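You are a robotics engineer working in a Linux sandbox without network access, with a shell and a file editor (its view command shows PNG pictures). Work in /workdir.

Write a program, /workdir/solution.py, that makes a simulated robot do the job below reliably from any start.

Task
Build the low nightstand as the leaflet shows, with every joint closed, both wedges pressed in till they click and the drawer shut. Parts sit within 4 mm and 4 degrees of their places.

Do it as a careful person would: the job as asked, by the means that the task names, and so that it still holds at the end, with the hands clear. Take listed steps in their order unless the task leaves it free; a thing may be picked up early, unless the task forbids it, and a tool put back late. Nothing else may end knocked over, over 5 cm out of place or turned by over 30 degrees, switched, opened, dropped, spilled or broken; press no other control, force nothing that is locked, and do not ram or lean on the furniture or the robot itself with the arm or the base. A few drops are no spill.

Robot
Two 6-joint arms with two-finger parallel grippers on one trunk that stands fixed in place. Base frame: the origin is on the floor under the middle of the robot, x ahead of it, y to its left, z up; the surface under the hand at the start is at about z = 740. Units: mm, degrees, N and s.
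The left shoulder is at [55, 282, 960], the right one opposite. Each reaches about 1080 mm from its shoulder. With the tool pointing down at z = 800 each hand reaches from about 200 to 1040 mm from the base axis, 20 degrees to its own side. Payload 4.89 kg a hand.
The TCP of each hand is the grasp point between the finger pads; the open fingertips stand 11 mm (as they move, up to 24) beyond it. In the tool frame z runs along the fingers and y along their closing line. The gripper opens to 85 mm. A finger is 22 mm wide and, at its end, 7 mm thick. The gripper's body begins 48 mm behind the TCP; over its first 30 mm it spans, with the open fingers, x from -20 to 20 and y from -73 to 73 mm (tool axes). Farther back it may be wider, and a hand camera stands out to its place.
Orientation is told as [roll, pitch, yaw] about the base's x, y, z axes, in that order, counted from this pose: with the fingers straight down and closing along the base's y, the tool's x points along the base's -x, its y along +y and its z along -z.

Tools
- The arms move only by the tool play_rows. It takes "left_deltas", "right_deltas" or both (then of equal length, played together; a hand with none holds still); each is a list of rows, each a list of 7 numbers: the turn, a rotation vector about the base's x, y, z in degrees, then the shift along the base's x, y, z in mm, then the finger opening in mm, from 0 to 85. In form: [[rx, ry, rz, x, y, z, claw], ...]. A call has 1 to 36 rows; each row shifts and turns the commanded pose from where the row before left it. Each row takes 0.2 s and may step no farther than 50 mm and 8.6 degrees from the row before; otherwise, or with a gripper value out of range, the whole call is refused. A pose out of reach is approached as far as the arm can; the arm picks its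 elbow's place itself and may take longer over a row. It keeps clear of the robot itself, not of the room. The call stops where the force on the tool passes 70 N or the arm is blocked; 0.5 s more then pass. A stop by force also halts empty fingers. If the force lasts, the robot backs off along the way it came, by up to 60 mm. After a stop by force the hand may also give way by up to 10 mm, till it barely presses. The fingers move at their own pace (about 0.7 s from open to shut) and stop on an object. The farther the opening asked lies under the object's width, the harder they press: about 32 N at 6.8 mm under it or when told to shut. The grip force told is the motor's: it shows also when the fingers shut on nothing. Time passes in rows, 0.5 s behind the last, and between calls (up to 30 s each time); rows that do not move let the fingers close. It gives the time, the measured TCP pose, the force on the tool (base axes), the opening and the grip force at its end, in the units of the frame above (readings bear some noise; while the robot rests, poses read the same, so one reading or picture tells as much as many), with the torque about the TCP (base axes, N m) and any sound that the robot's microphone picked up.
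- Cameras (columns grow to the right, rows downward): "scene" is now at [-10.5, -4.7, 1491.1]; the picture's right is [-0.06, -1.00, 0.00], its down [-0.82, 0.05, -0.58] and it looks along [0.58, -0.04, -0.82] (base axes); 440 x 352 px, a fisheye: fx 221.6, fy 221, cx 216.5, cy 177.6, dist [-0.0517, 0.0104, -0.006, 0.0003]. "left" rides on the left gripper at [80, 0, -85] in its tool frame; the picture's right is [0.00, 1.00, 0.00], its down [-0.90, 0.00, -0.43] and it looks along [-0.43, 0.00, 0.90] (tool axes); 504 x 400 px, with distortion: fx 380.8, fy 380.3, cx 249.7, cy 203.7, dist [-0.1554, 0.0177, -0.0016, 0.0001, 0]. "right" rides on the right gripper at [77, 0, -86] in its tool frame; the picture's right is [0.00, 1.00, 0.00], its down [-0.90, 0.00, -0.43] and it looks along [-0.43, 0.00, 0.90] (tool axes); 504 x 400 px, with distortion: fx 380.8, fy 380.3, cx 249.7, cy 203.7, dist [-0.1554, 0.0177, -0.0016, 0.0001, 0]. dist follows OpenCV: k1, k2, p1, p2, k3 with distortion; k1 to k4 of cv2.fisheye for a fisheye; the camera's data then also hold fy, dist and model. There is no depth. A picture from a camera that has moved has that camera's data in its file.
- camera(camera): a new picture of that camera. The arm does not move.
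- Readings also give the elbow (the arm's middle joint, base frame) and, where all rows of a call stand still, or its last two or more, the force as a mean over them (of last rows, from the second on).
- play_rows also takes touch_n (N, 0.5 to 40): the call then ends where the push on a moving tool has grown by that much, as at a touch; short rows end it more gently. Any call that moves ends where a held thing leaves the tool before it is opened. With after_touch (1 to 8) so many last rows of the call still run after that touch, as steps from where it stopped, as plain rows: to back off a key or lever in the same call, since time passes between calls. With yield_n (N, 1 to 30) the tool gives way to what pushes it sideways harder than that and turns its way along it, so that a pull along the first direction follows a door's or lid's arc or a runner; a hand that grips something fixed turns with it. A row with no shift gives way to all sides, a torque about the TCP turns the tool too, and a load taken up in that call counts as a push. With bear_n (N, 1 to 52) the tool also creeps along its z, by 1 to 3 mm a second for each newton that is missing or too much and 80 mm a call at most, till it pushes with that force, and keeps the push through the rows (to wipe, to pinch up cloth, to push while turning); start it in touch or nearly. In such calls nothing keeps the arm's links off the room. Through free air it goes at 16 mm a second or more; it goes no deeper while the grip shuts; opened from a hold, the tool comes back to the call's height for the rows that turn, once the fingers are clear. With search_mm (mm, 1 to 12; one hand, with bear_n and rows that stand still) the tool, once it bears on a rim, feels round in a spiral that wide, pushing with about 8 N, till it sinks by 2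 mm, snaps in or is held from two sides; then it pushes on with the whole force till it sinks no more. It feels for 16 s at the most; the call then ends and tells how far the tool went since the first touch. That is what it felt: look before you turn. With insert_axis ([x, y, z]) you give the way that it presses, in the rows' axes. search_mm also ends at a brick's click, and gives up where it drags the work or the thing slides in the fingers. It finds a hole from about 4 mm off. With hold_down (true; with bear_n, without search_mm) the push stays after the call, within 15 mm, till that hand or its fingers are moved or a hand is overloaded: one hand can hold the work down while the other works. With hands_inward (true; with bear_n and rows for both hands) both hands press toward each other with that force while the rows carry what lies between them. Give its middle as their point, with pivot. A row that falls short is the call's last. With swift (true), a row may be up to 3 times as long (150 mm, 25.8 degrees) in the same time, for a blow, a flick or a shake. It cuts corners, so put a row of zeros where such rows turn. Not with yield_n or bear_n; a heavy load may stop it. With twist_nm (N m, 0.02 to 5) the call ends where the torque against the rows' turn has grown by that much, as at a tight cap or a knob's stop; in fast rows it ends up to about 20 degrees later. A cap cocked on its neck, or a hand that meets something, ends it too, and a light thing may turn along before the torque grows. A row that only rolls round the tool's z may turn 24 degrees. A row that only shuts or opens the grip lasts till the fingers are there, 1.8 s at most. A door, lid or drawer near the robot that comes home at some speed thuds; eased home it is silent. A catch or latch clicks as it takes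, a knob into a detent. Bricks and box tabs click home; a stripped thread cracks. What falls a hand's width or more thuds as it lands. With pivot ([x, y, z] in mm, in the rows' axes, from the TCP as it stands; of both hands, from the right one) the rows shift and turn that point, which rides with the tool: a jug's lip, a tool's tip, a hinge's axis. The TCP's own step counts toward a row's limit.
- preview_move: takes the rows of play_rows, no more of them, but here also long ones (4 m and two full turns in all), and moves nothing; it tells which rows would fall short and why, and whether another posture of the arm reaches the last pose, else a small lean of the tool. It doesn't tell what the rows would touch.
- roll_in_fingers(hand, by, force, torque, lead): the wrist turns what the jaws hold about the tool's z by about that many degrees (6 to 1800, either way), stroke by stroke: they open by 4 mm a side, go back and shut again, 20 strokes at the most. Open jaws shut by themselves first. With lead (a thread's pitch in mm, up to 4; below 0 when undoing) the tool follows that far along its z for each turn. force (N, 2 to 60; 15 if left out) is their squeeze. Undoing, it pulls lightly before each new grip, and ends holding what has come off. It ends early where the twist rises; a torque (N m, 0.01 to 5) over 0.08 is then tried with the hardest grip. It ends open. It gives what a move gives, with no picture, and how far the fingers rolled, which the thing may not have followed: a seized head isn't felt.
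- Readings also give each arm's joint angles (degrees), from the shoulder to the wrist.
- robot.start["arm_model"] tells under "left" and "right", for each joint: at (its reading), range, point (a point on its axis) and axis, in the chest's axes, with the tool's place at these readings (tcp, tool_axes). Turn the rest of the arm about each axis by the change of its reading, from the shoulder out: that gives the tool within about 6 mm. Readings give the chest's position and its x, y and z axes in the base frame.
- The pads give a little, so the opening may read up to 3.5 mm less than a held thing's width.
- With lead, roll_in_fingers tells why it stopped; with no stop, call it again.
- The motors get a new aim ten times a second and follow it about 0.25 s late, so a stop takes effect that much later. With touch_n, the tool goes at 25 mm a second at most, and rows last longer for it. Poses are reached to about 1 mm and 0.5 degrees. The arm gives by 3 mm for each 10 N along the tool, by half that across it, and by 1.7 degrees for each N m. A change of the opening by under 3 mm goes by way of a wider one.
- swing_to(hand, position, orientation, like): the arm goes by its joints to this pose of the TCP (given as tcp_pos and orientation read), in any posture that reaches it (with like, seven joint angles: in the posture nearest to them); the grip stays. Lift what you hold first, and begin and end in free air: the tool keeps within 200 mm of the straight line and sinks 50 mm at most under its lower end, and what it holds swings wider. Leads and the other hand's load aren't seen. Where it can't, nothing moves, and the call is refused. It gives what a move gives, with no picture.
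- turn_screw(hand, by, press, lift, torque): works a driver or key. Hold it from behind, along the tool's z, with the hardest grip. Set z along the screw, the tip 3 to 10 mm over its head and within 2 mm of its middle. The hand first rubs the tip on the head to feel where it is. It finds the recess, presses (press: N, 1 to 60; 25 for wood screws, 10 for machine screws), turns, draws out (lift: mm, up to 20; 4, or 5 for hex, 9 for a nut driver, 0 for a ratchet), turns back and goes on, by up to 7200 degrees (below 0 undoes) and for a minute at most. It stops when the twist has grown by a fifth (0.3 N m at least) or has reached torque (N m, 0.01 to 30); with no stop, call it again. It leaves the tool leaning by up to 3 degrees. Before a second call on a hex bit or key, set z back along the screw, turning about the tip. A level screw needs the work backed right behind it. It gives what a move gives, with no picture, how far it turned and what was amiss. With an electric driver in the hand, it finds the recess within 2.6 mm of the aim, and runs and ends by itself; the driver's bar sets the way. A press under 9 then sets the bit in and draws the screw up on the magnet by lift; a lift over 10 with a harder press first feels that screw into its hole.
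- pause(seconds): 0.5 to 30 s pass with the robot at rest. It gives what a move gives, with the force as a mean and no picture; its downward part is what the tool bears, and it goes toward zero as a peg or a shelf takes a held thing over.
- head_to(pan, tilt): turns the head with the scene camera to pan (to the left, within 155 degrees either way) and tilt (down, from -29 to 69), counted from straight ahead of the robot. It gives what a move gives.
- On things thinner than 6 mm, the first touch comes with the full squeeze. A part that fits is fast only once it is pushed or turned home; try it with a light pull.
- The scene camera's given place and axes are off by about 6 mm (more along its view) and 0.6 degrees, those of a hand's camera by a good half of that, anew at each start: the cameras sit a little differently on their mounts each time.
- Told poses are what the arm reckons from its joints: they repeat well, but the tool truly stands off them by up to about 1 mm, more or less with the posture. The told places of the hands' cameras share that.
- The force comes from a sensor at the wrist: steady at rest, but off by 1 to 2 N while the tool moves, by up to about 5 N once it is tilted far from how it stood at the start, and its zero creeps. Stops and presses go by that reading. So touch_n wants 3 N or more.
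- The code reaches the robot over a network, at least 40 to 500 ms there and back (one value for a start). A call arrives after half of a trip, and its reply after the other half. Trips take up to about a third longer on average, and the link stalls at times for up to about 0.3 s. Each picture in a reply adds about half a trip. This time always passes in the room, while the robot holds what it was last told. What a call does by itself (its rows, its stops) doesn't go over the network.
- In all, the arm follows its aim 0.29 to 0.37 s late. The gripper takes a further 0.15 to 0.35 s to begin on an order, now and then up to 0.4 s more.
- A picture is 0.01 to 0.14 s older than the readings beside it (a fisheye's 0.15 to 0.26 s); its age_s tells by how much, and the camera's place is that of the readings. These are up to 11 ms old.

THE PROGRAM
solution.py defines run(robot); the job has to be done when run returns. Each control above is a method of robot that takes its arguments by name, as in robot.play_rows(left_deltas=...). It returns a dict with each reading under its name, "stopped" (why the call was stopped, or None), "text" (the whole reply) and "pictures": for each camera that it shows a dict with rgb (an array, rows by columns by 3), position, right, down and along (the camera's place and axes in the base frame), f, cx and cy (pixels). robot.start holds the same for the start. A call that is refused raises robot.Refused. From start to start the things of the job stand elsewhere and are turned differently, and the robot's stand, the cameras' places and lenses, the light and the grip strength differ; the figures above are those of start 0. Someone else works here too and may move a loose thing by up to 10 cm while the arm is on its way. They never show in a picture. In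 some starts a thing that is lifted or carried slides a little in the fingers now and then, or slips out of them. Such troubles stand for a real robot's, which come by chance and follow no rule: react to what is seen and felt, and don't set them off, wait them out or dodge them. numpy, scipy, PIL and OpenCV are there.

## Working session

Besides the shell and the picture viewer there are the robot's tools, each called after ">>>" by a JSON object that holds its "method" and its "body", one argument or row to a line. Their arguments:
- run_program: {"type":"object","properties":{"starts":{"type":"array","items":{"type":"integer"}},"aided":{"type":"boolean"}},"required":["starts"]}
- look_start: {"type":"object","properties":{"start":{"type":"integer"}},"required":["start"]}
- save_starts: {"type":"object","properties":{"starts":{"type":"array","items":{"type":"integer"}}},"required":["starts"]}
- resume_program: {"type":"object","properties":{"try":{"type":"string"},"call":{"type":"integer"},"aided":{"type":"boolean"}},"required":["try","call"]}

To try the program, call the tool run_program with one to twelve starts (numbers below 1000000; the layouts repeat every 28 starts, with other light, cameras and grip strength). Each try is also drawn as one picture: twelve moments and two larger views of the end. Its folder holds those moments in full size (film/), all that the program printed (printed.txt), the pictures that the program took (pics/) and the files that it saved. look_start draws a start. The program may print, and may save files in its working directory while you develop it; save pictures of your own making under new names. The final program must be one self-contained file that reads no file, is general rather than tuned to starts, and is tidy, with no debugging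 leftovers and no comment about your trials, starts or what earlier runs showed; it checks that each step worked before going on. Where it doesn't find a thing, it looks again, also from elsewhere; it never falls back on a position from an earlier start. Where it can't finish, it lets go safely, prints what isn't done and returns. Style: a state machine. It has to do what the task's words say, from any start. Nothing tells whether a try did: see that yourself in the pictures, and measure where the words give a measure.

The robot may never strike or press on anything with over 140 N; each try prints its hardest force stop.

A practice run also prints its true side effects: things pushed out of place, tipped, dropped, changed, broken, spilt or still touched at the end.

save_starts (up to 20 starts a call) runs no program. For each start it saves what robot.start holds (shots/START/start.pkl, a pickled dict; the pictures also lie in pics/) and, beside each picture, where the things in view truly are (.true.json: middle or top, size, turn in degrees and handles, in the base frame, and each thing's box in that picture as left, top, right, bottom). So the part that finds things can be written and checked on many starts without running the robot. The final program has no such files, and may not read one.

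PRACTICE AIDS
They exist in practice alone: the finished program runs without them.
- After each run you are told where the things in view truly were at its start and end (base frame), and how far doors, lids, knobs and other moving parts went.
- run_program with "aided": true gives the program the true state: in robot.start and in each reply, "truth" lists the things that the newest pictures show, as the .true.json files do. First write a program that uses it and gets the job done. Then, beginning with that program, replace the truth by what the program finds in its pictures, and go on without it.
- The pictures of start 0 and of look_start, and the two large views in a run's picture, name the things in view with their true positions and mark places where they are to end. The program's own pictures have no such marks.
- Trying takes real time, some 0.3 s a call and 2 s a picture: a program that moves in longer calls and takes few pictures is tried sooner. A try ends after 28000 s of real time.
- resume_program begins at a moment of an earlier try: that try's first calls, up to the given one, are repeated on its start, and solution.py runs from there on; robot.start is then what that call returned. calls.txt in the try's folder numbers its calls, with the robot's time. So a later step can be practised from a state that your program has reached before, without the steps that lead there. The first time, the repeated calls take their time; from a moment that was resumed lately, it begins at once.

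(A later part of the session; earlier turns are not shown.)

```bash
cd /workdir; cat src/f_finding.py src/g_grasps.py
```

```text
# ---------------------------------------------------------------------------
# Finding the parts
# ---------------------------------------------------------------------------
OVERVIEWS = {   # where the hand cameras look: target, distance, elevation, azimuth
    "left": [((850, -60, 760), 360, 45, -20), ((880, 50, 770), 430, 55, -65), ((900, 150, 790), 430, 65, -10),
             ((900, 200, 800), 420, 40, -20), ((880, 380, 780), 400, 55, 65), ((920, 400, 780), 450, 65, 0)],
    "right": [((940, -110, 760), 450, 62, 15), ((900, -200, 760), 380, 55, 70), ((920, -350, 760), 430, 70, 0),
              ((920, -560, 760), 450, 68, 0), ((900, -480, 760), 380, 55, -70), ((920, -380, 760), 360, 35, -10)]}
UNSEEN = Shape([(700, 1200, -740, 553, TABLE_Z, 850), (770, 1030, 130, 370, TABLE_Z, 985)])
MIDDLE_ZONE, RIGHT_ZONE, LEFT_ZONE = ((880, -100), 190), ((930, -470), 240), ((910, 270), 240)
KIT = [   # name, shape, how it is laid out, how high above the table, and where it is looked for first
    ("wedge block", WEDGE_BLOCK, np.eye(3), 0, MIDDLE_ZONE),
    ("left side arm", LEFT_ARM, turn(Y * 90) @ turn(Z * -90), 0, RIGHT_ZONE),
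    ("right side arm", RIGHT_ARM, turn(Y * 90) @ turn(Z * 90), 0, RIGHT_ZONE),
    *[("post", POST, turn(Y * -90) @ turn(Z * 180), 0, RIGHT_ZONE)] * 2,
    ("top panel", PANEL, turn(X * 90) @ turn(Z * -90), 6, LEFT_ZONE),
    ("drawer", DRAWER, turn(Z * -90), 0, LEFT_ZONE),
    *[("back board", BOARD, turn(Z * 90), 6, LEFT_ZONE)] * 3]
WEDGE_SLOTS = shift(0, 30, 8), shift(0, -30, 8)
SOME_YAWS, ALL_YAWS = np.arange(-40, 41, 2), np.arange(0, 360, 3)


class Lost(Trouble):
    """A thing is not where it was thought to be."""

    def __init__(self, thing):
        super().__init__(thing)
        self.thing = thing

    def __str__(self):
        return f"the {self.thing.name} is not where it was"


def looking_at(hand, target, distance, elevation, azimuth):
    """The tool pose from which the hand's camera looks at the target."""
    tool = tool_at((0, 0, 0), 64.5 - elevation, azimuth)
    camera = tool @ hand.mount
    return moved(tool, np.array(target) - distance * camera[:3, 2] - camera[:3, 3])


def vantages(hand, target, distances, elevations=(12, 32, 52, 72)):
    """Free tool poses from which the hand's camera looks at the target."""
    outward = np.degrees(np.arctan2(*(target - hand.arm.shoulder * hand.arm.mirror)[1::-1]))
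    tools = np.array([looking_at(hand, target, distance, elevation, outward + azimuth)
                      for distance in distances for elevation in elevations for azimuth in range(-90, 91, 30)])
    return tools[hand.space().tool_clearance(tools) >= SAFE_GAP]


def look_into(question, hands, good_enough, most, distances=(210, 300, 420)):
    """Takes views from where they tell most, till the question's doubt is small enough or they add little."""
    views = []
    choices = [(hand, tool) for hand in hands if not hand.load for tool in vantages(hand, question.points.mean(0), distances)]
    while choices and len(views) < most and question.doubt() > good_enough:
        doubts = np.array([question.doubt(hand.view_from(tool)) for hand, tool in choices])
        best = int(np.argmin(doubts * [1 + gap(tool, hand.pose)[0] / 5000 for hand, tool in choices]))
        if doubts[best] > 0.9 * question.doubt():
            break
        hand, tool = choices.pop(best)
        try:
            if hand.other in hands:
                hand.other.park()
            hand.travel(tool)
        except NoWay:
            continue
        views.append(hand.look())
        question.add(views[-1])
    return views


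def confirm(views, thing, spread, guesses=()):
    """Fits a thing to the views, which must show it."""
    before, held = thing.pose, isinstance(thing.carrier, Hand)
    count, share = refit(views, thing, spread, views[0].hand.bench.things, guesses)
    if share < SHOWN and count >= FEW_POINTS or count < FEW_POINTS and not held:
        thing.pose = before
        raise Lost(thing)


def is_level(thing):
    """Whether a thing lies on a level surface."""
    heights = thing.corners[:, 2]
    return np.sum(heights < heights.min() + 0.7) >= 4


def confirm_all(views, spreads):
    """Fits several things to the views together."""
    things, before = views[0].hand.bench.things, {thing: thing.local for thing in spreads}
    fit(views, spreads, things, (6, 4, 3, 2, 1.5))
    for thing, spread in spreads.items():
        count, share = support(views, [thing], things)
        if share < WELL_SHOWN and count >= FEW_POINTS:
            thing.local = before[thing]
            confirm(views, thing, spread)
    fit(views, spreads, things)


def recognise(views, thing, others, zone, rests, yaws, spread=RESTING):
    """Searches the views for a thing that lies within the zone (middle, reach) in one of the ways (rotation,
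    height of the surface). Gives it the best pose found, and tells whether that shows well enough."""
    shape, (middle, reach) = thing.shape, zone
    grid = np.array([(middle[0] + x * reach, middle[1] + y * reach, TABLE_Z) for x in (-0.7, 0, 0.7) for y in (-0.7, 0, 0.7)])
    views = [view for view in views if view.sees(grid, []).sum() > 2]
    if not views:
        return False
    plan = Plan(views, middle, reach + norm(shape.high - shape.low) / 2 + 4, others)
    best, before = (0.0, None), thing.pose
    things = others + [thing] + [other for other in views[0].hand.bench.things if other.carrier is thing]
    for rotation, surface in rests:
        for _, pose in plan.candidates(shape, rotation, surface, yaws, 4):
            thing.pose = pose
            fit(views, {thing: spread}, things, (5, 3, 2, 1.5))
            count, share = support(views, [thing], things)
            if share > SHOWN and count * (share - 0.45) > best[0] and not intrudes(thing, others):
                best = count * (share - 0.45), thing.pose
    thing.pose = before if best[1] is None else best[1]
    return best[1] is not None


def overview(bench):
    views = []
    for hand in [hand for hand in bench.hands if not hand.load]:
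        for aim in OVERVIEWS[hand.side]:
            try:
                hand.travel(looking_at(hand, *aim), 85)
            except NoWay:
                continue
            views.append(hand.look())
        hand.park()
    return views


def survey(bench):
    """Looks over the table, finds the kit on it, and learns from the base how the cameras sit."""
    bench.things = [Thing("unseen things", UNSEEN, np.eye(4))]
    views = overview(bench)
    bench.base = base = Thing("base", BASE, np.eye(4))
    views.sort(key=lambda view: norm(view.project(np.array([*MIDDLE_ZONE[0], TABLE_Z]))[0] - view.centre))
    if not any(recognise([view], base, [], MIDDLE_ZONE, [(np.eye(3), TABLE_Z)], SOME_YAWS) for view in views[:4]):
        raise Trouble("the base is not to be seen")
    things = [base]
    fit([view for view in views if view.sees(base.middle[None], [])[0]], {base: RESTING}, things, (12, 9, 6, 4, 3, 2), True)
    fit(views, {}, [], (1,))
    for name, shape, rotation, height, zone in KIT:
        thing = Thing(name, shape, np.eye(4))
        if not (recognise(views, thing, things, zone, [(rotation, TABLE_Z + height)], SOME_YAWS)
                or recognise_anywhere(views, thing, things)):
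            raise Trouble(f"a {name} is not to be seen")
        things.append(thing)
    block, panel = [next(thing for thing in things if thing.shape is shape) for shape in (WEDGE_BLOCK, PANEL)]
    things += [Thing("wedge", WEDGE, block.pose @ slot) for slot in WEDGE_SLOTS]
    things.append(Thing("rack", RACK, shift(*panel.middle[:2], TABLE_Z) @ spin(Z, heading(panel.pose @ spin(Z, 90)))
                        @ shift(y=-PANEL_SLOT)))
    fit(views, dict.fromkeys(things, RESTING), things, calibrate=True)
    bench.things = things


def ways_to_lie(thing, others, zone):
    """The (rotation, surface) ways in which a thing may lie within the zone."""
    if thing.shape is BASE:
        return [(np.eye(3), TABLE_Z)]
    surfaces = [TABLE_Z] + [TABLE_Z + BASE.high[2] for other in others if other.shape is BASE
                            and norm(other.middle[:2] - zone[0]) < zone[1] + 150]
    return [(rotation, surface) for rotation, _ in thing.shape.rests for surface in surfaces]


def recognise_anywhere(views, thing, others):
    zones = [((x, y), 170) for x in (850, 1100) for y in range(-580, 500, 330)]
    return any(recognise(views, thing, others, zone, ways_to_lie(thing, others, zone), ALL_YAWS) for zone in zones)


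def look_around(bench, zone, others, count, taken=()):
    """Further views of a zone of the table, from as different sides as can be."""
    (x, y), reach = zone
    steps = np.linspace(-reach, reach, 7)
    grid = np.array([(x + dx, y + dy, TABLE_Z + 15) for dx in steps for dy in steps])
    screens, views = [(thing.shape, thing.pose) for thing in others], list(taken)
    choices = [(hand, tool, hand.view_from(tool)) for hand in bench.hands if not hand.load
               for tool in vantages(hand, np.array([x, y, TABLE_Z]), (340, 440), (40, 58, 76))]
    seen = {view: view.sees(grid, screens) for view in views + [choice[2] for choice in choices]}

    def gain(choice):
        unlike = min([norm(choice[2].pose[:3, 2] - view.pose[:3, 2]) for view in views] + [0.6])
        return (seen[choice[2]] / (1 + sum(seen[view] for view in views))).sum() * (0.3 + unlike)

    while choices and len(views) < len(taken) + count:
        hand, tool, _ = choices.pop(int(np.argmax([gain(choice) for choice in choices])))
        try:
            hand.other.park()
            hand.travel(tool, 85)
        except NoWay:
            continue
        views.append(hand.look())
        seen[views[-1]] = views[-1].sees(grid, screens)
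    return views


def find_again(bench, thing, reach):
    """Looks for a thing about where it was last, and then all over the table."""
    known = bench.things
    others = [other for other in known if thing not in (other, other.carrier)]
    (x, y, _), size = thing.middle, norm(thing.shape.high - thing.shape.low) / 2
    rested = thing.pose if thing.rested is None else thing.rested
    lowest = place(rested, thing.shape.corners)[:, 2].min()
    top = max(place(rested @ inv(thing.pose), t.corners)[:, 2].max() for t in known if t not in others)
    unseen = Shape([(x - reach - size, x + reach + size, y - reach - size, y + reach + size, TABLE_Z, top + 10)])
    zone, bench.things = ((x, y), reach), others + [Thing("unseen things", unseen, np.eye(4))]
    try:
        views = look_around(bench, ((x, y), reach + size / 2), others, 3)
        if not recognise(views, thing, others, zone, [(rested[:3, :3], lowest)], ALL_YAWS):
            views = look_around(bench, ((x, y), reach + size), others, 2, views)
            if not (recognise(views, thing, others, zone, ways_to_lie(thing, others, zone), ALL_YAWS)
                    or recognise_anywhere(views + overview(bench), thing, others)):
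                raise Lost(thing)
        thing.rested = None
    finally:
        bench.things = known


def survey_base(bench, spread):
    """Finds the base and its posts from two sides."""
    base = bench.base
    posts = [thing for thing in bench.things if thing.carrier is base and thing.shape is POST]
    views = look_into(Question({base: spread}, bench.things, base.corners), bench.hands, 0, 2, (380, 470))
    if not views:
        raise Lost(base)
    confirm(views, base, spread)
    fit(views, {base: SETTLED, **dict.fromkeys(posts, SEATED)}, bench.things)


# ---------------------------------------------------------------------------
# Grasps
# ---------------------------------------------------------------------------
DENSITY = 7.3e-6      # N/mm3
PAD_TWIST = 230.0     # N mm that the whole pads hold about their closing line
BACK_OFF, LIFT = 66.0, 40.0
FINGER_GAP = 8.0      # the least that the fingers are opened beyond a part's width


class Grasps:
    """Tool poses in a part's frame, from clamps: (closing axis, box whose two faces the pads press)."""

    def __init__(self, shape, clamps, spacing, farthest=65.0, least_cover=0.3):
        self.shape, self.clamps = shape, [(axis, np.sort(np.reshape(box, (3, 2)))) for axis, box in clamps]
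        found = [self._from_clamp(*clamp, spacing, farthest, least_cover) for clamp in self.clamps]
        self.poses, self.widths, self.covers, self.twists = [np.concatenate(column) for column in zip(*found)]
        self.margins = np.full(len(self.poses), 2.5)

    def _contacts(self, poses, axis, box):
        """The share of the pads that lies on a clamp, and a vector that, dotted with the upward direction
        in the part's frame, gives the share of their hold that the part's weight takes up by twisting."""
        tip = tip_reach(np.ptp(box[axis]))
        pad = np.array([(x * PAD_WIDTH, 0, tip - z * PAD_LENGTH, 1)
                        for x in np.linspace(-0.42, 0.42, 6) for z in np.linspace(0.04, 0.96, 13)])
        points = (poses @ pad.T)[:, :3]
        touching = ((points > box[:, :1]) & (points < box[:, 1:])).all(1, keepdims=True) + 1e-6
        covers, centres = touching.mean((1, 2)), (points * touching).sum(2) / touching.sum(2)
        moments = np.cross(poses[:, :3, 1], self.shape.centroid - centres) * DENSITY * self.shape.volume
        return covers, moments / (PAD_TWIST * np.sqrt(np.maximum(covers, 0.1)))[:, None]

    def _from_clamp(self, axis, box, spacing, farthest, least_cover):
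        width = float(np.ptp(box[axis]))
        b, c = np.delete(np.eye(3), axis, 0)
        grid = [np.unique(np.clip(middle + np.arange(-20, 21) * step, low + 3, high - 3))
                for middle, step, (low, high) in zip(self.shape.centroid, spacing, box)]
        grid[axis] = [box[axis].mean()]
        spots = np.array(list(itertools.product(*grid)))
        spots = spots[norm(np.delete(spots - self.shape.centroid, axis, 1), axis=1) <= farthest]
        poses = np.array([frame(np.column_stack([np.cross(y, z), y, z]), spot - (tip_reach(width) - 9) * z)
                          for z in [np.cos(a) * b + np.sin(a) * c for a in np.radians(np.arange(0, 360, 15))]
                          for y in (np.cross(b, c), np.cross(c, b)) for spot in spots])
        covers, twists = self._contacts(poses, axis, box)
        keep = covers >= least_cover
        part = Solids.of(self.shape, np.eye(4))
        for spare, back, least in ((1, 0, 0.0), (FINGER_GAP, 0, 2.0), (FINGER_GAP, 20, 2.0), (FINGER_GAP, 45, 2.0)):
            tools = poses[keep] @ shift(z=-back)
            hand, camera = [Solids.of(shape, tools) for shape in (hand_shape(round(width + spare)), CAMERA_SHAPE)]
            keep[keep] = (hand.clearance(part, 3) >= least) & (camera.clearance(part, 8) >= 6)
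        return poses[keep], np.full(keep.sum(), width), covers[keep], twists[keep]

    def with_held(self, part):
        """These grasps and, as the last, the very one in which the part is held."""
        pose, extended = inv(part.local)[None], copy.copy(self)
        contacts = [self._contacts(pose, axis, box) for axis, box in self.clamps if abs(pose[0, axis, 1]) > 0.7]
        covers, twists = max(contacts, key=lambda contact: contact[0][0])
        for name, last in zip(("poses", "widths", "covers", "twists", "margins"),
                              (pose, [part.clamped], covers, twists, [0.0])):
            setattr(extended, name, np.concatenate([getattr(self, name), last]))
        return extended

    @property
    def flaws(self):
        """The cost that each grasp has wherever it is used."""
        return 2 * (1 - self.covers) + np.minimum(norm(self.twists, axis=1), 1) ** 2

    def reach_costs(self, arm, chosen, poses):
        """The joint angles and a cost for each of the part's poses and each chosen grasp, whatever is in the way."""
        joints, slack = arm.joints((poses[:, None] @ self.poses[chosen]).reshape(-1, 4, 4))
        slack, strain = slack.reshape(len(poses), -1), np.abs(poses[:, 2, :3] @ self.twists[chosen].T)
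        margins = self.margins[chosen]
        costs = np.maximum(14 - slack, 0) / 7 + 2 * strain ** 2
        costs[(slack < margins - 1) | (strain > 0.9 - 0.1 * margins)] = np.inf
        return joints.reshape(len(poses), -1, 6), costs

    def costs(self, arm, among, poses, obstacles):
        """For each grasp among those marked, the cost of holding the part so at all of the poses and of
        letting go at the first; infinite where that cannot be done."""
        chosen, out = np.flatnonzero(among), np.full(len(among), np.inf)
        if not len(chosen):
            return out
        joints, costs = self.reach_costs(arm, chosen, np.array(poses))
        backed, slack = arm.joints(poses[0] @ self.poses[chosen] @ shift(z=-BACK_OFF))
        joints, costs = np.concatenate([joints, backed[None]]), costs.max(0)
        costs[(slack < 0) | (np.ptp(joints, axis=0).max(1) > 90)] = np.inf
        for width, (stage, at) in itertools.product(np.unique(self.widths[chosen]), enumerate(joints)):
            rows = np.flatnonzero(np.isfinite(costs) & (self.widths[chosen] == width))
            if len(rows):
                gaps = Space(arm, obstacles, width + FINGER_GAP * (stage in (0, len(poses)))).clearance(at[rows], 10)
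                if stage < len(poses):
                    own = Solids.joined(arm.links(at[rows])).clearance(Solids.of(self.shape, poses[stage]), 15)
                    gaps = np.minimum(gaps, own - 5)
                costs[rows] += np.where(gaps < self.margins[chosen[rows]], np.inf, (10 - gaps) ** 2 / 50 / (1 + stage))
        out[chosen] = costs
        return out


ARM_CLAMPS = [(1, (-60, 15, -17, 17, 0, 28)), (1, (-140, -60, -17, 9, 0, 28)), (1, (-216, -140, -17, 17, 0, 28)),
              (2, (-211, -20, -1, 17, -10, 28))]


@functools.lru_cache(None)
def grasps_of(shape):
    if shape is POST:
        return Grasps(shape, [(axis, (-15, 15, -17, 17, 0, 270)) for axis in (0, 1)], (6, 7, 12), 75, 0.4)
    if shape is BOARD:
        return Grasps(shape, [(0, shape.boxes[0])], (1, 12, 9), 115)
    if shape in (RIGHT_ARM, LEFT_ARM):
        axes, boxes = zip(*ARM_CLAMPS)
        return Grasps(shape, list(zip(axes, boxes if shape is RIGHT_ARM else mirrored(boxes))), (6, 3, 3), 62)
    if shape is WEDGE:
        return Grasps(shape, [(axis, shape.boxes[0]) for axis in (0, 1)], (9, 6, 3), least_cover=0.12)
    if shape is PANEL:
        return Grasps(shape, [(2, shape.boxes[0])], (10, 15, 1), 116, 0.8)
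    return Grasps(shape, [(0, (-18, 0, -150, 150, 0, 99.5))], (1, 8, 6), 60, 0.8)
```

```bash
cd /workdir; cat src/h_planning.py
```

```text
# ---------------------------------------------------------------------------
# Planning how a part gets into the grasp that its joint needs
# ---------------------------------------------------------------------------
REGRASP_COST = 3.0
Regrasp = collections.namedtuple("Regrasp", "hold station taken")   # taken: the other hand's grasp in a hand-over
Slide = collections.namedtuple("Slide", "part hand tool by")
HAND_BALLS = np.array([(0, 18, 8, 14), (0, -18, 8, 14), (0, 26, -22, 18), (0, -26, -22, 18), (0, 40, -62, 30),
                       (0, -40, -62, 30), (0, 0, -100, 42), (0, 0, -170, 45), (84, 0, -99, 30)], float)


def best_of(costs):
    """The (hand, grasp) indices of the least cost."""
    return tuple(map(int, np.unravel_index(costs.argmin(), costs.shape)))


class Transfer:
    """The ways to hold one part, as arrays of costs with a row for each hand and a column for each grasp."""

    def __init__(self, bench, part):
        self.bench, self.part, self.held = bench, part, isinstance(part.carrier, Hand)
        self.grasps = grasps_of(part.shape).with_held(part) if self.held else grasps_of(part.shape)
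        self.obstacles = bench.solids([part])
        self.any = np.zeros((2, len(self.grasps.poses)))

    def along(self, poses, among):
        """The costs of holding the part at all the poses, for the holds whose cost so far is finite."""
        return np.array([self.grasps.costs(hand.arm, np.isfinite(row), poses, self.obstacles)
                         + hand.misgivings(poses[-1] @ self.grasps.poses)
                         for hand, row in zip(self.bench.hands, among)])

    def lifting(self, pose, among):
        return self.along([pose, moved(pose, LIFT * Z)], among)

    def later(self, stations):
        """Where the part, put at these stations, will be when it is taken again."""
        return stations

    lifting_later = lifting

    def present(self):
        """The holds that are to be had without a regrasp."""
        if not self.held:
            return self.lifting(self.part.pose, self.any) + self.grasps.flaws
        holds = self.any + np.inf
        holds[self.bench.hands.index(self.part.carrier), -1] = self.grasps.flaws[-1]
        return holds

    def _clear(self, poses, least, obstacles=None):
        return np.concatenate([Solids.of(self.part.shape, chunk).clearance(obstacles or self.obstacles, least + 1) >= least
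                               for chunk in np.array_split(poses, len(poses) // 500 + 1)])

    def resting_places(self):
        """Poses in which the part could be put down, on the table or on the base."""
        shape, random, count = self.part.shape, np.random.default_rng(1), 14000
        spots = np.column_stack([random.uniform(TABLE.low[0] + 45, 980, count),
                                 random.uniform(TABLE.low[1] + 80, TABLE.high[1] - 80, count), np.full(count, TABLE_Z)])
        spots[:1000] = place(self.bench.base.pose, random.uniform(-1, 1, (1000, 3)) * (70, 90, 0) + BASE.high[2] * Z)
        rests = np.array([shape.lying(rotation, np.zeros(3)) for rotation, steadiness in shape.rests if steadiness > 14])
        poses = np.tile(np.eye(4), (count, 1, 1))
        poses[:, :3, :3], poses[:, :3, 3] = turn(np.outer(random.uniform(0, 360, count), Z)), spots
        poses = poses @ rests[random.integers(len(rests), size=count)]
        return poses[(spots[:, 0] > TABLE.low[0] + 40) & self._clear(shift(z=14) @ poses, 12)]

    def meeting_places(self):
        """Poses over the table in which the part could pass from hand to hand."""
        random, count = np.random.default_rng(2), 2500
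        rotations = (turn(np.outer(random.uniform(0, 90, count), Z)) @ turn(np.outer(random.choice([0, 0, 30, 45], count), Y))
                     @ Rotation.create_group("O").as_matrix()[random.integers(24, size=count)])
        poses = np.tile(np.eye(4), (count, 1, 1))
        poses[:, :3, :3] = rotations
        poses[:, :3, 3] = (random.uniform((TABLE.low[0] + 90, -200, TABLE_Z + 130), (900, 150, TABLE_Z + 320), (count, 3))
                           - rotations @ self.part.shape.centroid)
        return poses[self._clear(poses, 30)]

    def _bounds(self, stations, holds, resting):
        """For each station and hand, about the least that one of the holds costs there."""
        bounds, random = np.full((len(stations), 2), np.inf), np.random.default_rng(3)
        for side, hand in enumerate(self.bench.hands):
            chosen = np.flatnonzero(np.isfinite(holds[side]))
            chosen = chosen[np.argsort(holds[side, chosen] + random.uniform(0, 2.5, len(chosen)))[:160]]
            for rows in np.array_split(np.arange(len(stations)), len(stations) // 600 + 1) if len(chosen) else ():
                joints, costs = self.grasps.reach_costs(hand.arm, chosen, stations[rows])
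                if resting:
                    reached = np.isfinite(costs)
                    wrists = hand.arm.wrists(joints[reached])
                    low = (wrists[..., 2] < TABLE_Z + np.array([63, 46])) & (wrists[..., 0] > TABLE.low[0] - 50)
                    costs[reached] += np.where(low.any(1), np.inf, 0)
                    costs[self._lowest(stations[rows], chosen) < 2] = np.inf
                bounds[rows, side] = (costs + holds[side, chosen]).min(1)
        return bounds

    def _lowest(self, stations, chosen):
        """How far the hand stays above the surface on which the part rests."""
        ups, which = np.unique(stations[:, 2, :3].round(4), axis=0, return_inverse=True)
        lowest = np.zeros((len(ups), len(chosen)))
        for column, grasp in enumerate(chosen):
            hand = np.vstack([hand_shape(round(self.grasps.widths[grasp] + FINGER_GAP)).corners, CAMERA_SHAPE.corners])
            lowest[:, column] = (place(self.grasps.poses[grasp], hand) @ ups.T).min(0)
        return (lowest - (self.part.shape.corners @ ups.T).min(0)[:, None])[which.ravel()]

    def _by_setting_down(self, station, holds, wanted):
        before = holds + self.lifting(station, holds)
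        if np.isfinite(before).any():
            yield best_of(before), before.min() + self.lifting_later(station, wanted)

    def _by_handing_over(self, station, holds, wanted):
        grasps, before = self.grasps, holds + self.along([station], holds)
        after = self.along([station], wanted + before.min(1)[::-1, None])
        for side, giver in enumerate(self.bench.hands):
            given, taken = np.flatnonzero(np.isfinite(before[side])), np.flatnonzero(np.isfinite(after[1 - side]))
            if not len(given) or not len(taken):
                continue
            balls = [(grasps.poses[rows, :3, :3] @ HAND_BALLS[:, :3].T + grasps.poses[rows, :3, 3:]).astype(np.float32)
                     for rows in (given, taken)]
            overlap = np.array([(HAND_BALLS[:, 3] + HAND_BALLS[:, 3:] - norm(ball[:, :, None] - balls[1][:, :, None],
                                                                         axis=1)).max((1, 2)) for ball in balls[0]])
            pairs = before[side, given, None] + (after + wanted)[1 - side, taken] + 0.2 * np.maximum(overlap + 8, 0)
            joints = giver.other.arm.joints(station @ grasps.poses[taken])[0]
            for grasp in given[np.argsort(pairs.min(1))[:2]]:
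                body = giver.solids(giver.arm.joints((station @ grasps.poses[grasp])[None])[0][0],
                                    grasps.widths[grasp] + FINGER_GAP)
                gaps = Space(giver.other.arm, body, grasps.widths[taken].max() + FINGER_GAP).clearance(joints, 25)
                costs = self.any + np.inf
                costs[1 - side, taken] = (before[side, grasp] + after[1 - side, taken]
                                          + np.where(gaps < 6, np.inf, (25 - gaps) ** 2 / 300))
                yield (side, int(grasp)), costs

    def regrasps(self, holds, wanted, widely=False, kinds=(True, False)):
        """The costs of the wanted holds that one regrasp leads to, and for each that regrasp.
        Either the best is sought, or widely for many."""
        reached, moves, wanted = self.any + np.inf, {}, wanted + self.grasps.flaws
        if self.held:
            wanted[:, -1] = np.inf
        for resting in kinds:
            stations = self.resting_places if resting else self.meeting_places
            detours = REGRASP_COST + norm(stations[:, :3, :3] @ self.part.shape.middle + stations[:, :3, 3]
                                          - self.part.middle, axis=1) / 800
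            before, after = self._bounds(stations, holds, resting), self._bounds(self.later(stations), wanted, resting)
            bounds = detours + (before.min(1) + after.min(1) if resting else (before + after[:, ::-1]).min(1))
            order = np.argsort(bounds + np.random.default_rng(4).uniform(0, 6 if widely else 0.8, len(bounds)))
            found = 0
            for at in order[np.isfinite(bounds[order])][:150]:
                way = self._by_setting_down if resting else self._by_handing_over
                for hold, costs in way(stations[at], holds, wanted):
                    costs = costs + detours[at] + self.grasps.flaws
                    for key in map(tuple, np.argwhere(costs < reached).tolist()):
                        moves[key] = Regrasp(hold, stations[at], None if resting else key[1])
                    reached, found = np.minimum(reached, costs), found + np.isfinite(costs).any()
                if found >= (30 if widely else 12):
                    break
        return reached, moves

    def first_step(self, wanted):
        """The hold to begin with and the regrasp to follow it, with no station if none is needed.
        None if two regrasps do not lead to a wanted hold."""
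        holds = self.present()
        if not np.isfinite(holds).any() or not np.isfinite(wanted).any():
            return None
        step, cost = Regrasp(best_of(holds + wanted), None, None), (holds + wanted).min()
        if cost > holds.min() + (wanted + self.grasps.flaws).min() + REGRASP_COST + 1:
            once, moves = self.regrasps(holds, wanted)
            if (once + wanted).min() < cost:
                step, cost = moves[best_of(once + wanted)], (once + wanted).min()
        if not np.isfinite(cost):
            some = np.random.default_rng(5).random(self.any.shape) < 700 / self.any.shape[1]
            once, moves = self.regrasps(holds, np.where(some, 0, np.inf), True)
            twice, later = self.regrasps(once, wanted)
            step = moves[later[best_of(twice + wanted)].hold] if later else None
        return step

    def slide_cost(self, by):
        """The cost of lifting the part after it is slid; if that cannot be done, the nearer the better."""
        lifting = (self.lifting(moved(self.part.pose, by), self.any) + self.grasps.flaws).min()
        return min(lifting + norm(by) / 300, 30 + by[0] / 50 if by[0] < 0 else np.inf)


# ---------------------------------------------------------------------------
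# Planning work with the shut fingertips
# ---------------------------------------------------------------------------
def fingertips_on(bench, part, spot, inward, by):
    """The best (hand, tool pose) with the shut fingertips just short of a spot of the part, from which they can
    push inward and go by the shift; None if there is none."""
    across = unit(np.cross(inward, [0.6, 0.8, 0.1]))
    pointings = [(0, inward)] + [(lean, turn(inward * azimuth) @ turn(across * lean) @ inward)
                                 for lean in (12, 24, 36, 46) for azimuth in range(0, 360, 30)]
    leans = np.repeat([lean for lean, _ in pointings], 12)
    tools = np.array([tool_along(spot - (8 + lean / 5) * inward, pointing, across) @ spin(Z, roll) @ shift(z=-tip_reach(0))
                      for lean, pointing in pointings for roll in range(0, 360, 30)])
    stages = [(tools, ()), (tools @ shift(z=-BACK_OFF), ())]
    stages += [(shift(*(share * by + 8 * inward)) @ tools, [part]) for share in np.linspace(0, 1, int(norm(by) / 35) + 2)]
    costs = np.array([leans / 10 + hand.misgivings(tools) + np.zeros(len(tools)) for hand in bench.hands])
    for (row, hand), (poses, without) in itertools.product(zip(costs, bench.hands), stages):
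        live = np.flatnonzero(np.isfinite(row))
        if len(live):
            gaps = Space(hand.arm, bench.solids(without), 0).tool_clearance(poses[live], 12)
            slack = hand.arm.joints(poses[live])[1]
            row[live] += np.where((gaps < 3) | (slack < 3), np.inf, ((12 - gaps) / 6 + (25 - slack).clip(0) / 8) / len(stages))
    side, best = best_of(costs)
    return (bench.hands[side], tools[best]) if np.isfinite(costs).any() else None


def top_spot(part, near):
    """A spot where fingertips from above meet the part's top, near a given point."""
    steps, levels = np.arange(-30, 31, 3.0), np.unique(part.corners[:, 2].round()) - 1
    columns = np.stack(np.meshgrid(*(near[:2, None] + steps), levels, indexing="ij"), -1)
    filled = part.shape.distance(place(inv(part.pose), columns.reshape(-1, 3))).reshape(columns.shape[:3]) < 0
    tops = (columns[..., 2] * filled).max(2).astype(np.float32)
    highest = (tops >= cv2.dilate(tops, np.ones((9, 9)))) & (tops > 0)
    merits = cv2.GaussianBlur(highest.astype(np.float32), (0, 0), 2) - np.hypot(steps, steps[:, None]) / 100
    i, j = best_of(np.where(highest, -merits, np.inf))
    return np.array([*columns[i, j, 0, :2], tops[i, j] + 1])


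def best_slide(bench, part, cost_of):
    """The way to slide a part over the table, by the shift of the least cost; None if there is none."""
    obstacles, centroid, choices = bench.solids([part]), place(part.pose, part.shape.centroid), []
    for angle, length in itertools.product(range(0, 360, 15), (30, 50, 75, 105, 150, 210)):
        by = turn(Z * angle) @ (length * X)
        poses = np.array([moved(part.pose, share * by + 15 * Z) for share in np.linspace(0, 1, 6)])
        gaps = Solids.of(part.shape, poses).clearance(obstacles, 12)
        if gaps.min() > gaps[0] - 1 and (np.abs(centroid + by - TABLE.middle) < (TABLE.high - TABLE.low) / 2 - 65)[:2].all():
            choices.append((cost_of(by), by))
    for cost, by in sorted(choices, key=lambda choice: choice[0])[:12]:
        found = np.isfinite(cost) and fingertips_on(bench, part, top_spot(part, centroid), -Z, by)
        if found:
            return Slide(part, *found, by)
    return None


def cost_with_base_slid(transfer, joint, by):
    """The cost of a joint once the bare base has been slid by so much."""
    base, before = transfer.bench.base, transfer.bench.base.pose
    base.pose = moved(before, by)
    cost = joint.costs(Transfer(transfer.bench, transfer.part), transfer.any).min()
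    base.pose = before
    return cost + norm(by) / 100


# ---------------------------------------------------------------------------
# Planning how the base is towed to where the arms reach all of the nightstand
# ---------------------------------------------------------------------------
POST_SITE = shift(TABLE.low[0] + 192, -305, TABLE_Z) @ spin(Z, -24)   # for the second post
SITE = shift(TABLE.low[0] + 128, -315, TABLE_Z) @ spin(Z, -87)        # for all that follows
RAIL = [(x, y, 0) for x in (0, 110) for y in (-116, 116)]             # points of the base that must stay on the table
TOWING_GIVE = 4.0      # degrees by which the post's joint and the hand give before the base turns
FRICTION_ARM = 165.0   # the torque that turns the base on the table, over the force that slides it (mm)


def off_site(post, site):
    """How far the base with this post is from a site, as a share of what the work there allows."""
    distance, angle = gap(post.pose, site @ post.local)
    return max(distance / 8, gap(post.carrier.pose, site)[1] / 3.5)


def towing_torques(poses, post):
    """For each step between poses of the base its length, and the torque on the post over the sliding force (mm)."""
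    steps = np.diff([(*pose[:2, 3], np.radians(heading(pose)) * FRICTION_ARM) for pose in poses], axis=0)
    levers, lengths = (poses[1:, :3, :3] + poses[:-1, :3, :3]) @ post.local[:3, 3] / 2, norm(steps, axis=1) + 0.1
    return lengths, (FRICTION_ARM * steps[:, 2] - levers[:, 0] * steps[:, 1] + levers[:, 1] * steps[:, 0]) / lengths


def towing_path(bench, post, start, site):
    """Poses of the base on a short and free way to a site, with little torque on the post."""
    ends = np.array([(*pose[:2, 3], heading(pose)) for pose in (start, site)])
    fixed = Solids.joined([Solids.of(thing.shape, thing.pose) for thing in bench.things if thing.shape in (RACK, WEDGE_BLOCK)])

    def poses_of(inner):
        return np.array([shift(x, y, TABLE_Z) @ spin(Z, angle) for x, y, angle in [ends[0], *inner.reshape(-1, 3), ends[1]]])

    def misfits(inner):
        poses = poses_of(inner)
        lengths, torques = towing_torques(poses, post)
        gaps = Solids.of(BASE, poses).clearance(fixed, 22)
        overhangs = [TABLE.low[0] + 15 - place(pose, RAIL)[:, 0].min() for pose in poses]
        return np.concatenate([torques * np.sqrt(lengths) / 1500, lengths / 30, (22 - gaps) / 4, np.clip(overhangs, 0, None) / 3])

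    return list(poses_of(least_squares(misfits, np.linspace(*ends, 10)[1:-1].ravel(), max_nfev=40).x))


def rides(poses, shape):
    """Which of the poses have the shape resting on the base rather than on the table."""
    return (poses[..., 2, :3] @ shape.corners.T).min(-1) + poses[..., 2, 3] > TABLE_Z + BASE.high[2] / 2


def is_in_the_way(part, path):
    """Whether the base would push the part along the path."""
    gaps = Solids.of(BASE, np.array(path)).clearance(Solids.of(part.shape, part.pose), 9)
    return not rides(part.pose, part.shape) and gaps.min() < 8


class Clearing(Transfer):
    """The ways to put a part aside, or on the base, so that this can be towed along a path."""

    def __init__(self, bench, part, path):
        super().__init__(bench, part)
        self.ride = path[-1] @ inv(path[0])
        self.swept = Solids.joined([Solids.of(BASE, pose) for pose in path])
        stations = self.resting_places[norm(self.resting_places[:, :2, 3] - part.pose[:2, 3], axis=1) < 450]
        riding = rides(stations, part.shape)
        free = riding | self._clear(stations, 20, self.swept)
        around = bench.solids([thing for thing in bench.things if thing is part or bench.base in (thing, thing.carrier)])
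        for pose in path:
            free[riding] &= self._clear(pose @ inv(path[0]) @ stations[riding], 15, around)
        self.resting_places = stations[free]
        bench.base.pose = path[-1]
        self.afterwards = Transfer(bench, part)
        bench.base.pose = path[0]

    def later(self, stations):
        return np.where(rides(stations, self.part.shape)[..., None, None], self.ride @ stations, stations)

    def lifting_later(self, pose, among):
        return self.afterwards.lifting(self.later(pose), among)

    def slide_cost(self, by):
        pose = moved(self.part.pose, by)
        if not self._clear(pose[None], 18, self.swept)[0]:
            return np.inf
        return min((self.afterwards.lifting(pose, self.any) + self.grasps.flaws).min(), 5) / 3 + norm(by) / 100

    def aside(self, joint):
        """The hold and the station, if possible one from which the part can go straight to its joint."""
        base, before, holds = self.bench.base, self.bench.base.pose, self.present()
        base.pose = self.ride @ before
        wanted = joint.costs(self.afterwards, self.any).min(0)
        base.pose = before
        for goal in (wanted, self.any):
            once, moves = self.regrasps(holds, goal, kinds=[True])
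            if moves:
                return moves[best_of(once + goal)]
        return None


def towing_hold(bench, post, path):
    """The hand and the grasp on the post for towing the base, and the leg of the path for which they serve well."""
    grasps, base, table = grasps_of(POST), bench.base, Solids.of(TABLE, np.eye(4))
    low = np.where(grasps.poses[:, 2, 3] < 140, grasps.poses[:, 2, 3] / 100, np.inf)
    own = np.array([low + 4 * (1 - grasps.covers) + hand.misgivings(post.pose @ grasps.poses) for hand in bench.hands])
    worst, choices = np.where(np.isfinite(own), 0, np.inf), []
    for count, (pose, before) in enumerate(zip(path, [path[1], *path]), 1):
        base.pose = pose
        for row, hand in zip(worst, bench.hands):
            row[:] = np.maximum(row, grasps.costs(hand.arm, np.isfinite(row), [post.pose], bench.solids([post])))
            row[np.isinf(grasps.costs(hand.arm, np.isfinite(row), [post.pose, before @ post.local], table))] = np.inf
        if count > 1 and np.isfinite(worst).any():
            choices.append(((worst + own).min() - 0.5 * count - 2 * (count == len(path)), count, *best_of(worst + own)))
    base.pose = path[0]
    if not choices:
        raise Trouble("there is no hold by which to tow the base")
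    _, count, side, grasp = min(choices)
    return bench.hands[side], grasps.poses[grasp], grasps.widths[grasp], path[:count]
```

```bash
cd /workdir; cat src/i_handling.py src/j_joints.py
```

```text
# ---------------------------------------------------------------------------
# Picking up, putting down and passing on
# ---------------------------------------------------------------------------
def roomy_opening(hand, tool, width, without=()):
    """The widest of a few openings with which the fingers can go to the tool pose or leave it."""
    tools = [tool @ shift(z=-back) for back in (0, 15, 30)]
    for spare in (26, 16):
        obstacles = hand.bench.solids(without)
        if Space(hand.arm, obstacles, width + spare).tool_clearance(tools, 5).min() >= 3:
            return width + spare
    return width + FINGER_GAP


def come_before(hand, part, grasp, opening, spread):
    """Brings the hand to just short of a pose in the part's frame, and after a last look tells where that pose is."""
    before = part.pose
    hand.approach(before @ grasp @ shift(z=-BACK_OFF), opening)
    confirm([hand.look()], part, spread)
    tool = part.pose @ grasp
    distance, angle = gap(tool, before @ grasp)
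    if distance > 14 or angle > 7:
        part.pose = before
        raise Lost(part)
    if distance > 3 or angle > 2:
        hand.glide(tool @ shift(z=-BACK_OFF), 8)
    return tool


def take(hand, part, grasp, width, spread=SETTLED):
    """Closes the hand on a part."""
    opening = roomy_opening(hand, part.pose @ grasp, width)
    hand.glide(come_before(hand, part, grasp, opening, spread), 8, touch_n=12)
    hand.grip(0)
    if not width - 4 < hand.width < width + 2.5:
        raise Trouble(f"the {hand.side} hand did not get hold of the {part.name}")
    part.clamped, part.held_width = width, hand.width


def attach(hand, part, grasp):
    """Notes that a part goes with the hand from now on; the pads have centred it and squared it up."""
    off = inv(hand.pose) @ part.pose @ grasp
    part.carrier, hand.load = hand, part
    part.local = small_move(np.append(off[:3, 3], turn_vector(off[:3, :3])) * (1, 0, 1, 0, 1, 0)) @ inv(grasp)


def pick_up(hand, part, grasp, width):
    take(hand, part, grasp, width, SETTLED if is_level(part) else ASKEW)
    part.rested = part.pose
    attach(hand, part, grasp)
    hand.glide(moved(hand.pose, LIFT * Z), 8)
    check_hold(hand, True)


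def check_hold(hand, doubted=False):
    """Looks how the part sits between the pads. The other hand's camera helps if the part shows poorly,
    or if its place is doubted and this hand's camera cannot settle that."""
    part, things, views, before = hand.load, hand.bench.things, [hand.look()], hand.load.pose
    question = Question({part: UNSURE}, things, place(part.pose, [part.shape.low, part.shape.high]), np.eye(3) / 6)
    if refit(views, part, HELD, things)[1] > 0.65 and part.strayed(before) < 25:
        if not doubted:
            return views
        question.add(views[0])
    part.pose = before
    views += look_into(question, [hand.other], 1, 1, (330, 450, 600))
    confirm(views, part, HELD)
    return views


def let_go(hand, carrier=None):
    """Opens the hand and draws it back from the part."""
    part = hand.load
    part.pass_to(carrier)
    hand.load = None
    withdraw(hand, part.clamped)


def withdraw(hand, width):
    hand.grip(roomy_opening(hand, hand.pose, width))
    hand.glide(hand.pose @ shift(z=-BACK_OFF), 12)


def set_down(hand, pose):
    part = hand.load
    hand.approach(hand.tool_for(moved(pose, LIFT * Z)))
    check_hold(hand)
    hand.glide(hand.tool_for(moved(pose, 12 * Z)), 8)
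    if not hand.line(hand.tool_for(moved(pose, -8 * Z)), 3, touch_n=4):
        raise Trouble(f"the {part.name} met no surface")
    part.pose, part.rested = pose, None
    let_go(hand)
    confirm([hand.look()], part, SETTLED)


def lay_aside(hand):
    """Puts what the hand holds down on some free place."""
    if hand.load:
        transfer = Transfer(hand.bench, hand.load)
        costs, moves = transfer.regrasps(transfer.present(), transfer.any, kinds=[True])
        if moves:
            set_down(hand, moves[best_of(costs)].station)


def lower_and_let_go(hand):
    """Lowers what the hand holds onto whatever is under it."""
    if hand.load:
        hand.line(moved(hand.pose, (TABLE_Z - 5 - hand.load.corners[:, 2].min()) * Z), 5, touch_n=5)
        let_go(hand)


def hand_over(giver, pose, grasp, width):
    part, taker = giver.load, giver.other
    giver.approach(giver.tool_for(pose))
    check_hold(giver)
    given = part.clamped
    take(taker, part, grasp, width, (4, 2, 4, 1, 3, 1))
    giver.load = None
    attach(taker, part, grasp)
    withdraw(giver, given)
    giver.park()
    check_hold(taker)


def slide(part, hand, tool, by):
    """Slides a part over the table under the fingertips."""
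    hand.glide(come_before(hand, part, inv(part.pose) @ tool, 0, SETTLED), 10, touch_n=12)
    if not hand.line(moved(hand.pose, -24 * Z), 4, touch_n=12):
        raise Lost(part)
    before = hand.pose
    hand.line(moved(hand.pose, by), 8, bear_n=16 + DENSITY * part.shape.volume, insert_axis=[0, 0, -1])
    part.pose = moved(part.pose, (hand.pose - before)[:3, 3] * (1, 1, 0))
    hand.glide(moved(hand.pose, 15 * Z), 8)
    hand.glide(hand.pose @ shift(z=-BACK_OFF), 15)
    confirm([hand.look()], part, RESTING)


def tow(bench, post, path):
    """Draws the base along the path by one of its posts, with whatever lies on it."""
    base = bench.base
    riders = [part for part in bench.loose() if rides(part.pose, part.shape)]
    try:
        for part in riders:
            part.pass_to(base)
        hand, grasp, width, path = towing_hold(bench, post, path)
        take(hand, post, grasp, width, SEATED)
        hold = inv(post.pose) @ moved(hand.pose, 1.5 * Z)
        twists = [post.local @ spin(Z, TOWING_GIVE * np.tanh(torque / 60)) @ hold
                  for torque in (0, *towing_torques(np.array(path), post)[1])]
        tools = [pose @ twist for pose, twist in zip(path, twists)]
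        counts = [int(gap(a, b)[0] / 10 + gap(a, b)[1] / 3) + 1 for a, b in zip(tools, tools[1:])]
        stopped = hand.play([blend(a, b, (i + 1) / count) for a, b, count in zip(tools, tools[1:], counts) for i in range(count)])
        reached = hand.pose @ inv(twists[-1])
        base.pose = shift(*reached[:2, 3], TABLE_Z) @ spin(Z, heading(reached))
        withdraw(hand, width)
        survey_base(bench, RESTING)
    finally:
        for part in riders:
            part.pass_to(None)
    if stopped:
        raise Trouble(f"towing the base was stopped: {stopped}")


# ---------------------------------------------------------------------------
# The joints, in the base's frame
# ---------------------------------------------------------------------------
class Joint:
    """The place of one part in the nightstand, and the way of putting it there."""
    shape = None
    turns = [np.eye(4)]   # the turns that leave the part the same
    inward = -Z           # the direction in which it goes home
    way = ()              # shifts from the seat: where the hand lets go, places it passes, where it starts
    entry = ()            # the shift at which the part is about to meet its mates
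    tips = ()             # the points of the part that have to find their way in
    play = (1, 1, 4)      # and by how much they may miss it
    pushes = (6, 12)      # the forces with which the hand tries to bring it in
    drop = 2.5            # how far it may be short of its depth when it is let go
    button = ()           # the point at which it is pressed home
    press_force = 20      # and how hard

    def __init__(self, bench, name, seat, mates=()):
        self.bench, self.name, self.seat, self.mates = bench, name, seat, mates
        self.part, self.presses, self.closed = None, 0, False

    def preference(self, grasps):
        """Costs of grasps that do not suit the joint."""
        return 0.0

    def guides(self):
        """The things that the part goes into, with their leeway."""
        return {mate.part: SEATED for mate in self.mates} or {self.bench.base: SETTLED}

    def aim(self, by=(0, 0, 0)):
        """The seat so shifted, where the mates as last seen put it."""
        nominal = shift(*by) @ self.seat
        tips = place(nominal, self.tips)
        errors = [mate.part.local @ inv(mate.seat) for mate in self.mates if mate.part] or [np.eye(4)]
        if len(errors) == 1:
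            middle, found, yaw = tips.mean(0), place(errors[0], tips.mean(0)), heading(errors[0])
        else:
            nearest = [tips[norm(tips[:, :2] - mate.seat[:2, 3], axis=1).argmin()] for mate in self.mates]
            ends = np.array([place(error, tip) for error, tip in zip(errors, nearest)])
            middle, found = np.mean(nearest, 0), ends.mean(0)
            yaw = np.degrees(np.cross(unit(nearest[1] - nearest[0]), unit(ends[1] - ends[0]))[2])
        return self.bench.base.pose @ shift(*found) @ spin(Z, yaw) @ shift(*-middle) @ nominal

    def costs(self, transfer, among):
        """For each of the part's turns, the costs of making the joint with each hold."""
        among = among + self.preference(transfer.grasps)
        return np.array([among + transfer.along([self.aim(by) @ same for by in self.way], among) for same in self.turns])

    def error(self, part, by=(0, 0, 0)):
        """How far the part's tips are from the seat so shifted, in the base's axes."""
        return (place(part.pose, self.tips) - place(self.aim(by), self.tips)) @ self.bench.base.pose[:3, :3]

    def short(self, part, by=(0, 0, 0)):
        """How far the part has yet to go to the seat so shifted."""
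        return -(self.error(part, by) @ self.inward).min()

    def in_line(self, part, by):
        """Whether the part is within so many mm of its way in."""
        errors = self.error(part)
        return (norm(np.cross(errors, self.inward), axis=1).max() < by and gap(part.pose, self.aim())[1] < 1.5 * by
                and self.short(part) < norm(self.entry) + by - 4)

    def question(self, part, spread, scales):
        return Question({part: spread, **self.guides()}, self.bench.things, place(part.pose, self.tips),
                        self.bench.base.pose[:3, :3].T / np.array(scales)[:, None])

    def measure(self, hand):
        """Finds how the held part stands to its mates, with the other hand's camera too if need be."""
        part, views = hand.load, check_hold(hand)
        question = self.question(part, HELD, self.play)
        for view in views:
            question.add(view)
        views += look_into(question, [hand.other], 0.6, 2)
        confirm(views, part, HELD)
        confirm_all(views, question.spreads)
        tools = [hand.tool_for(self.aim(by)) for by in np.linspace(self.entry, self.way[0], 8)]
        beside = Space(hand.arm, hand.other.solids(), 85, part)
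        if beside.tool_clearance(tools + [tools[-1] @ shift(z=-BACK_OFF)]).min() < SAFE_GAP:
            hand.other.park()

    def align(self, hand, by):
        """Brings the held part to the seat so shifted, to within the arm's finest steps."""
        aim = self.aim(by)
        hand.glide(hand.tool_for(aim), 5)
        for _ in range(4):
            pose = hand.load.pose
            askew = np.abs(turn_vector(aim[:3, :3] @ pose[:3, :3].T)).max() > 0.36
            off = (place(aim, self.tips) - place(pose, self.tips)).mean(0)
            if not askew and np.abs(off).max() < 0.62:
                return
            hand.glide(hand.tool_for(aim if askew else moved(pose, off * (np.abs(off) > 0.5))), 5)

    def make(self, hand):
        """Puts the held part in and lets go of it."""
        part = hand.load
        hand.approach(hand.tool_for(self.aim(self.way[-1])))
        for _ in range(4):
            self.measure(hand)
            self.align(hand, self.entry)
            start = hand.pose
            if self.insert(hand, part):
                break
            hand.glide(start, 6)
        else:
            raise Trouble(f"the {self.name} does not go in")
        self.receive(part)
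        let_go(hand, self.bench.base)

    def receive(self, part):
        self.part, self.presses = part, 0

    def advance(self, hand, length, step, force):
        """Moves the hand inward till it has gone so far or pushes so hard."""
        return hand.line(moved(hand.pose, length * self.bench.base.pose[:3, :3] @ self.inward), step, touch_n=force)

    def insert(self, hand, part):
        """Moves the part in till it bears, and tells whether it is then as deep as it should be."""
        for push in self.pushes:
            if self.short(part, self.way[0]) > 1.5:
                self.advance(hand, self.short(part, self.way[0]) + 1 + push / 3, 4, push)
        return self.short(part, self.way[0]) < self.drop

    def inspect(self):
        """Finds how the part that was put in sits."""
        part, hand = self.part, min(self.bench.hands, key=lambda hand: gap(hand.pose, self.part.pose)[0])
        left_at = self.error(part).mean(0) @ self.inward
        part.pose = self.aim(self.inward * left_at * (self.inward[2] == 0))
        spread = np.array(ASKEW) + 5 * np.append(np.abs(self.inward), np.zeros(3))
        question, views = self.question(part, spread, (2, 2, 2) - np.abs(self.inward)), [hand.look()]
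        question.add(views[0])
        views += look_into(question, self.bench.hands, 0.7, 2)
        confirm(views, part, spread, [self.aim(-depth * self.inward) for depth in np.arange(0, norm(self.entry), 14)])
        confirm_all(views, question.spreads)

    def is_home(self):
        return self.short(self.part) < 2

    def press(self):
        """Presses the part home with the fingertips."""
        part, inward = self.part, self.bench.base.pose[:3, :3] @ self.inward
        self.presses += 1
        found = fingertips_on(self.bench, part, place(part.pose, self.button), inward, self.short(part) * inward)
        if not found:
            raise Trouble(f"no hand can press the {self.name} home")
        hand, tool = found
        hand.glide(come_before(hand, part, inv(part.pose) @ tool, 0, ASKEW), 10, touch_n=12)
        start = hand.pose
        self.push_home(hand, self.short(part) + 20)
        part.pose = moved(part.pose, inward * np.clip((hand.pose - start)[:3, 3] @ inward - 8, 0, self.short(part)))
        hand.glide(moved(hand.pose, -20 * inward), 10)
        hand.glide(hand.pose @ shift(z=-BACK_OFF), 15, touch_n=12)

    def push_home(self, hand, length):
        self.advance(hand, length + self.press_force / 3, 4, self.press_force)


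class PostJoint(Joint):
    shape, way, entry, tips = POST, [(0, 0, 0), (0, 0, 48)], (0, 0, 38), [(0, 0, -34)]
    drop, button = 14, (0, 0, 298)

    def preference(self, grasps):
        heights, upward = grasps.poses[:, 2, 3], grasps.poses[:, 2, 2]
        return np.where((heights < 140) & (upward < 0.05), np.maximum(heights - 80, 0) / 60, np.inf)


class BoardJoint(Joint):
    shape, tips = BOARD, [(0, -121.5, 0), (0, 121.5, 0)]
    turns = [np.eye(4), spin(Z, 180), shift(z=90) @ spin(X, 180), shift(z=90) @ spin(Y, 180)]
    play, drop, button = (0.7, 1.5, 4), 10, (0, 0, 90)

    def __init__(self, bench, name, seat, mates):
        super().__init__(bench, name, seat, mates)
        depth = mates[0].seat[2, 3] + POST.solids[0, 2, 1] - seat[2, 3]
        self.way, self.entry = [(0, 0, 4), (0, 0, depth / 2), (0, 0, depth + 38)], (0, 0, depth + 4)


class ArmJoint(Joint):
    way, entry, tips = [(0, 0, 0), (0, 0, 34), (-12, 0, 40)], (0, 0, 32), [(0, 0, 0)]
    button = (-24, 0, 28)

    def __init__(self, bench, name, shape, post):
        super().__init__(bench, name, shift(*post.seat[:3, 3] + POST.solids[0, 2, 1] * Z), [post])
        self.shape = shape


class WedgeJoint(Joint):
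    shape, turns = WEDGE, [np.eye(4), spin(Z, 180)]
    way, entry, tips = [(0, 0, 6), (0, 0, 32)], (0, 0, 20), [(0, 0, 0)]
    pushes, drop, button, press_force = (6,), 5, (0, 0, 34), 40

    def receive(self, part):
        super().receive(part)
        self.clicks_before = self.bench.clicks

    def guides(self):
        arm = self.mates[0]
        return {arm.part: SEATED, arm.mates[0].part: SEATED}

    def is_home(self):
        return self.bench.clicks > self.clicks_before


class PanelJoint(Joint):
    shape, tips = PANEL, [(0, -122.5, 0), (0, 122.5, 0)]
    turns = [np.eye(4), spin(Z, 180), shift(z=14) @ spin(X, 180), shift(z=14) @ spin(Y, 180)]
    way, entry = [(0, 0, 0), (0, 0, 45)], (0, 0, 32)
    play, pushes, drop, button = (2.5, 1.5, 4), (5,), 6, (0, 0, 14)


class DrawerJoint(Joint):
    shape, tips, inward = DRAWER, [(195, -112.8, 0), (195, 112.8, 0)], X
    way, entry = [(-60, 0, 0), (-140, 0, 4), (-220, 0, 5)], (-203, 0, 5)
    play, pushes, drop, button, press_force = (5, 2, 3), (10,), 10, (-18, 0, 35), 10

    def insert(self, hand, part):
        if not super().insert(hand, part):
            return False
        hand.line(moved(hand.pose, -9 * Z), 3, touch_n=4)
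        return True


def leaflet(bench):
    """The joints in the order in which they are to be made."""
    posts = [PostJoint(bench, "right post", shift(110, -133, 38)),
             PostJoint(bench, "left post", shift(110, 133, 38) @ spin(Z, 180))]
    boards = [BoardJoint(bench, f"{name} back board", shift(110, 0, 38 + 90 * level), posts)
              for level, name in enumerate(("lowest", "middle", "top"))]
    arms = [ArmJoint(bench, "left side arm", LEFT_ARM, posts[1]), ArmJoint(bench, "right side arm", RIGHT_ARM, posts[0])]
    wedges = [WedgeJoint(bench, f"{side} wedge", shift(z=12) @ arm.seat, [arm]) for side, arm in zip(("left", "right"), arms)]
    return [*posts, *boards, *arms, *wedges, PanelJoint(bench, "top panel", shift(10, 0, 308), arms),
            DrawerJoint(bench, "drawer", shift(-106, 0, 235), arms)]
```

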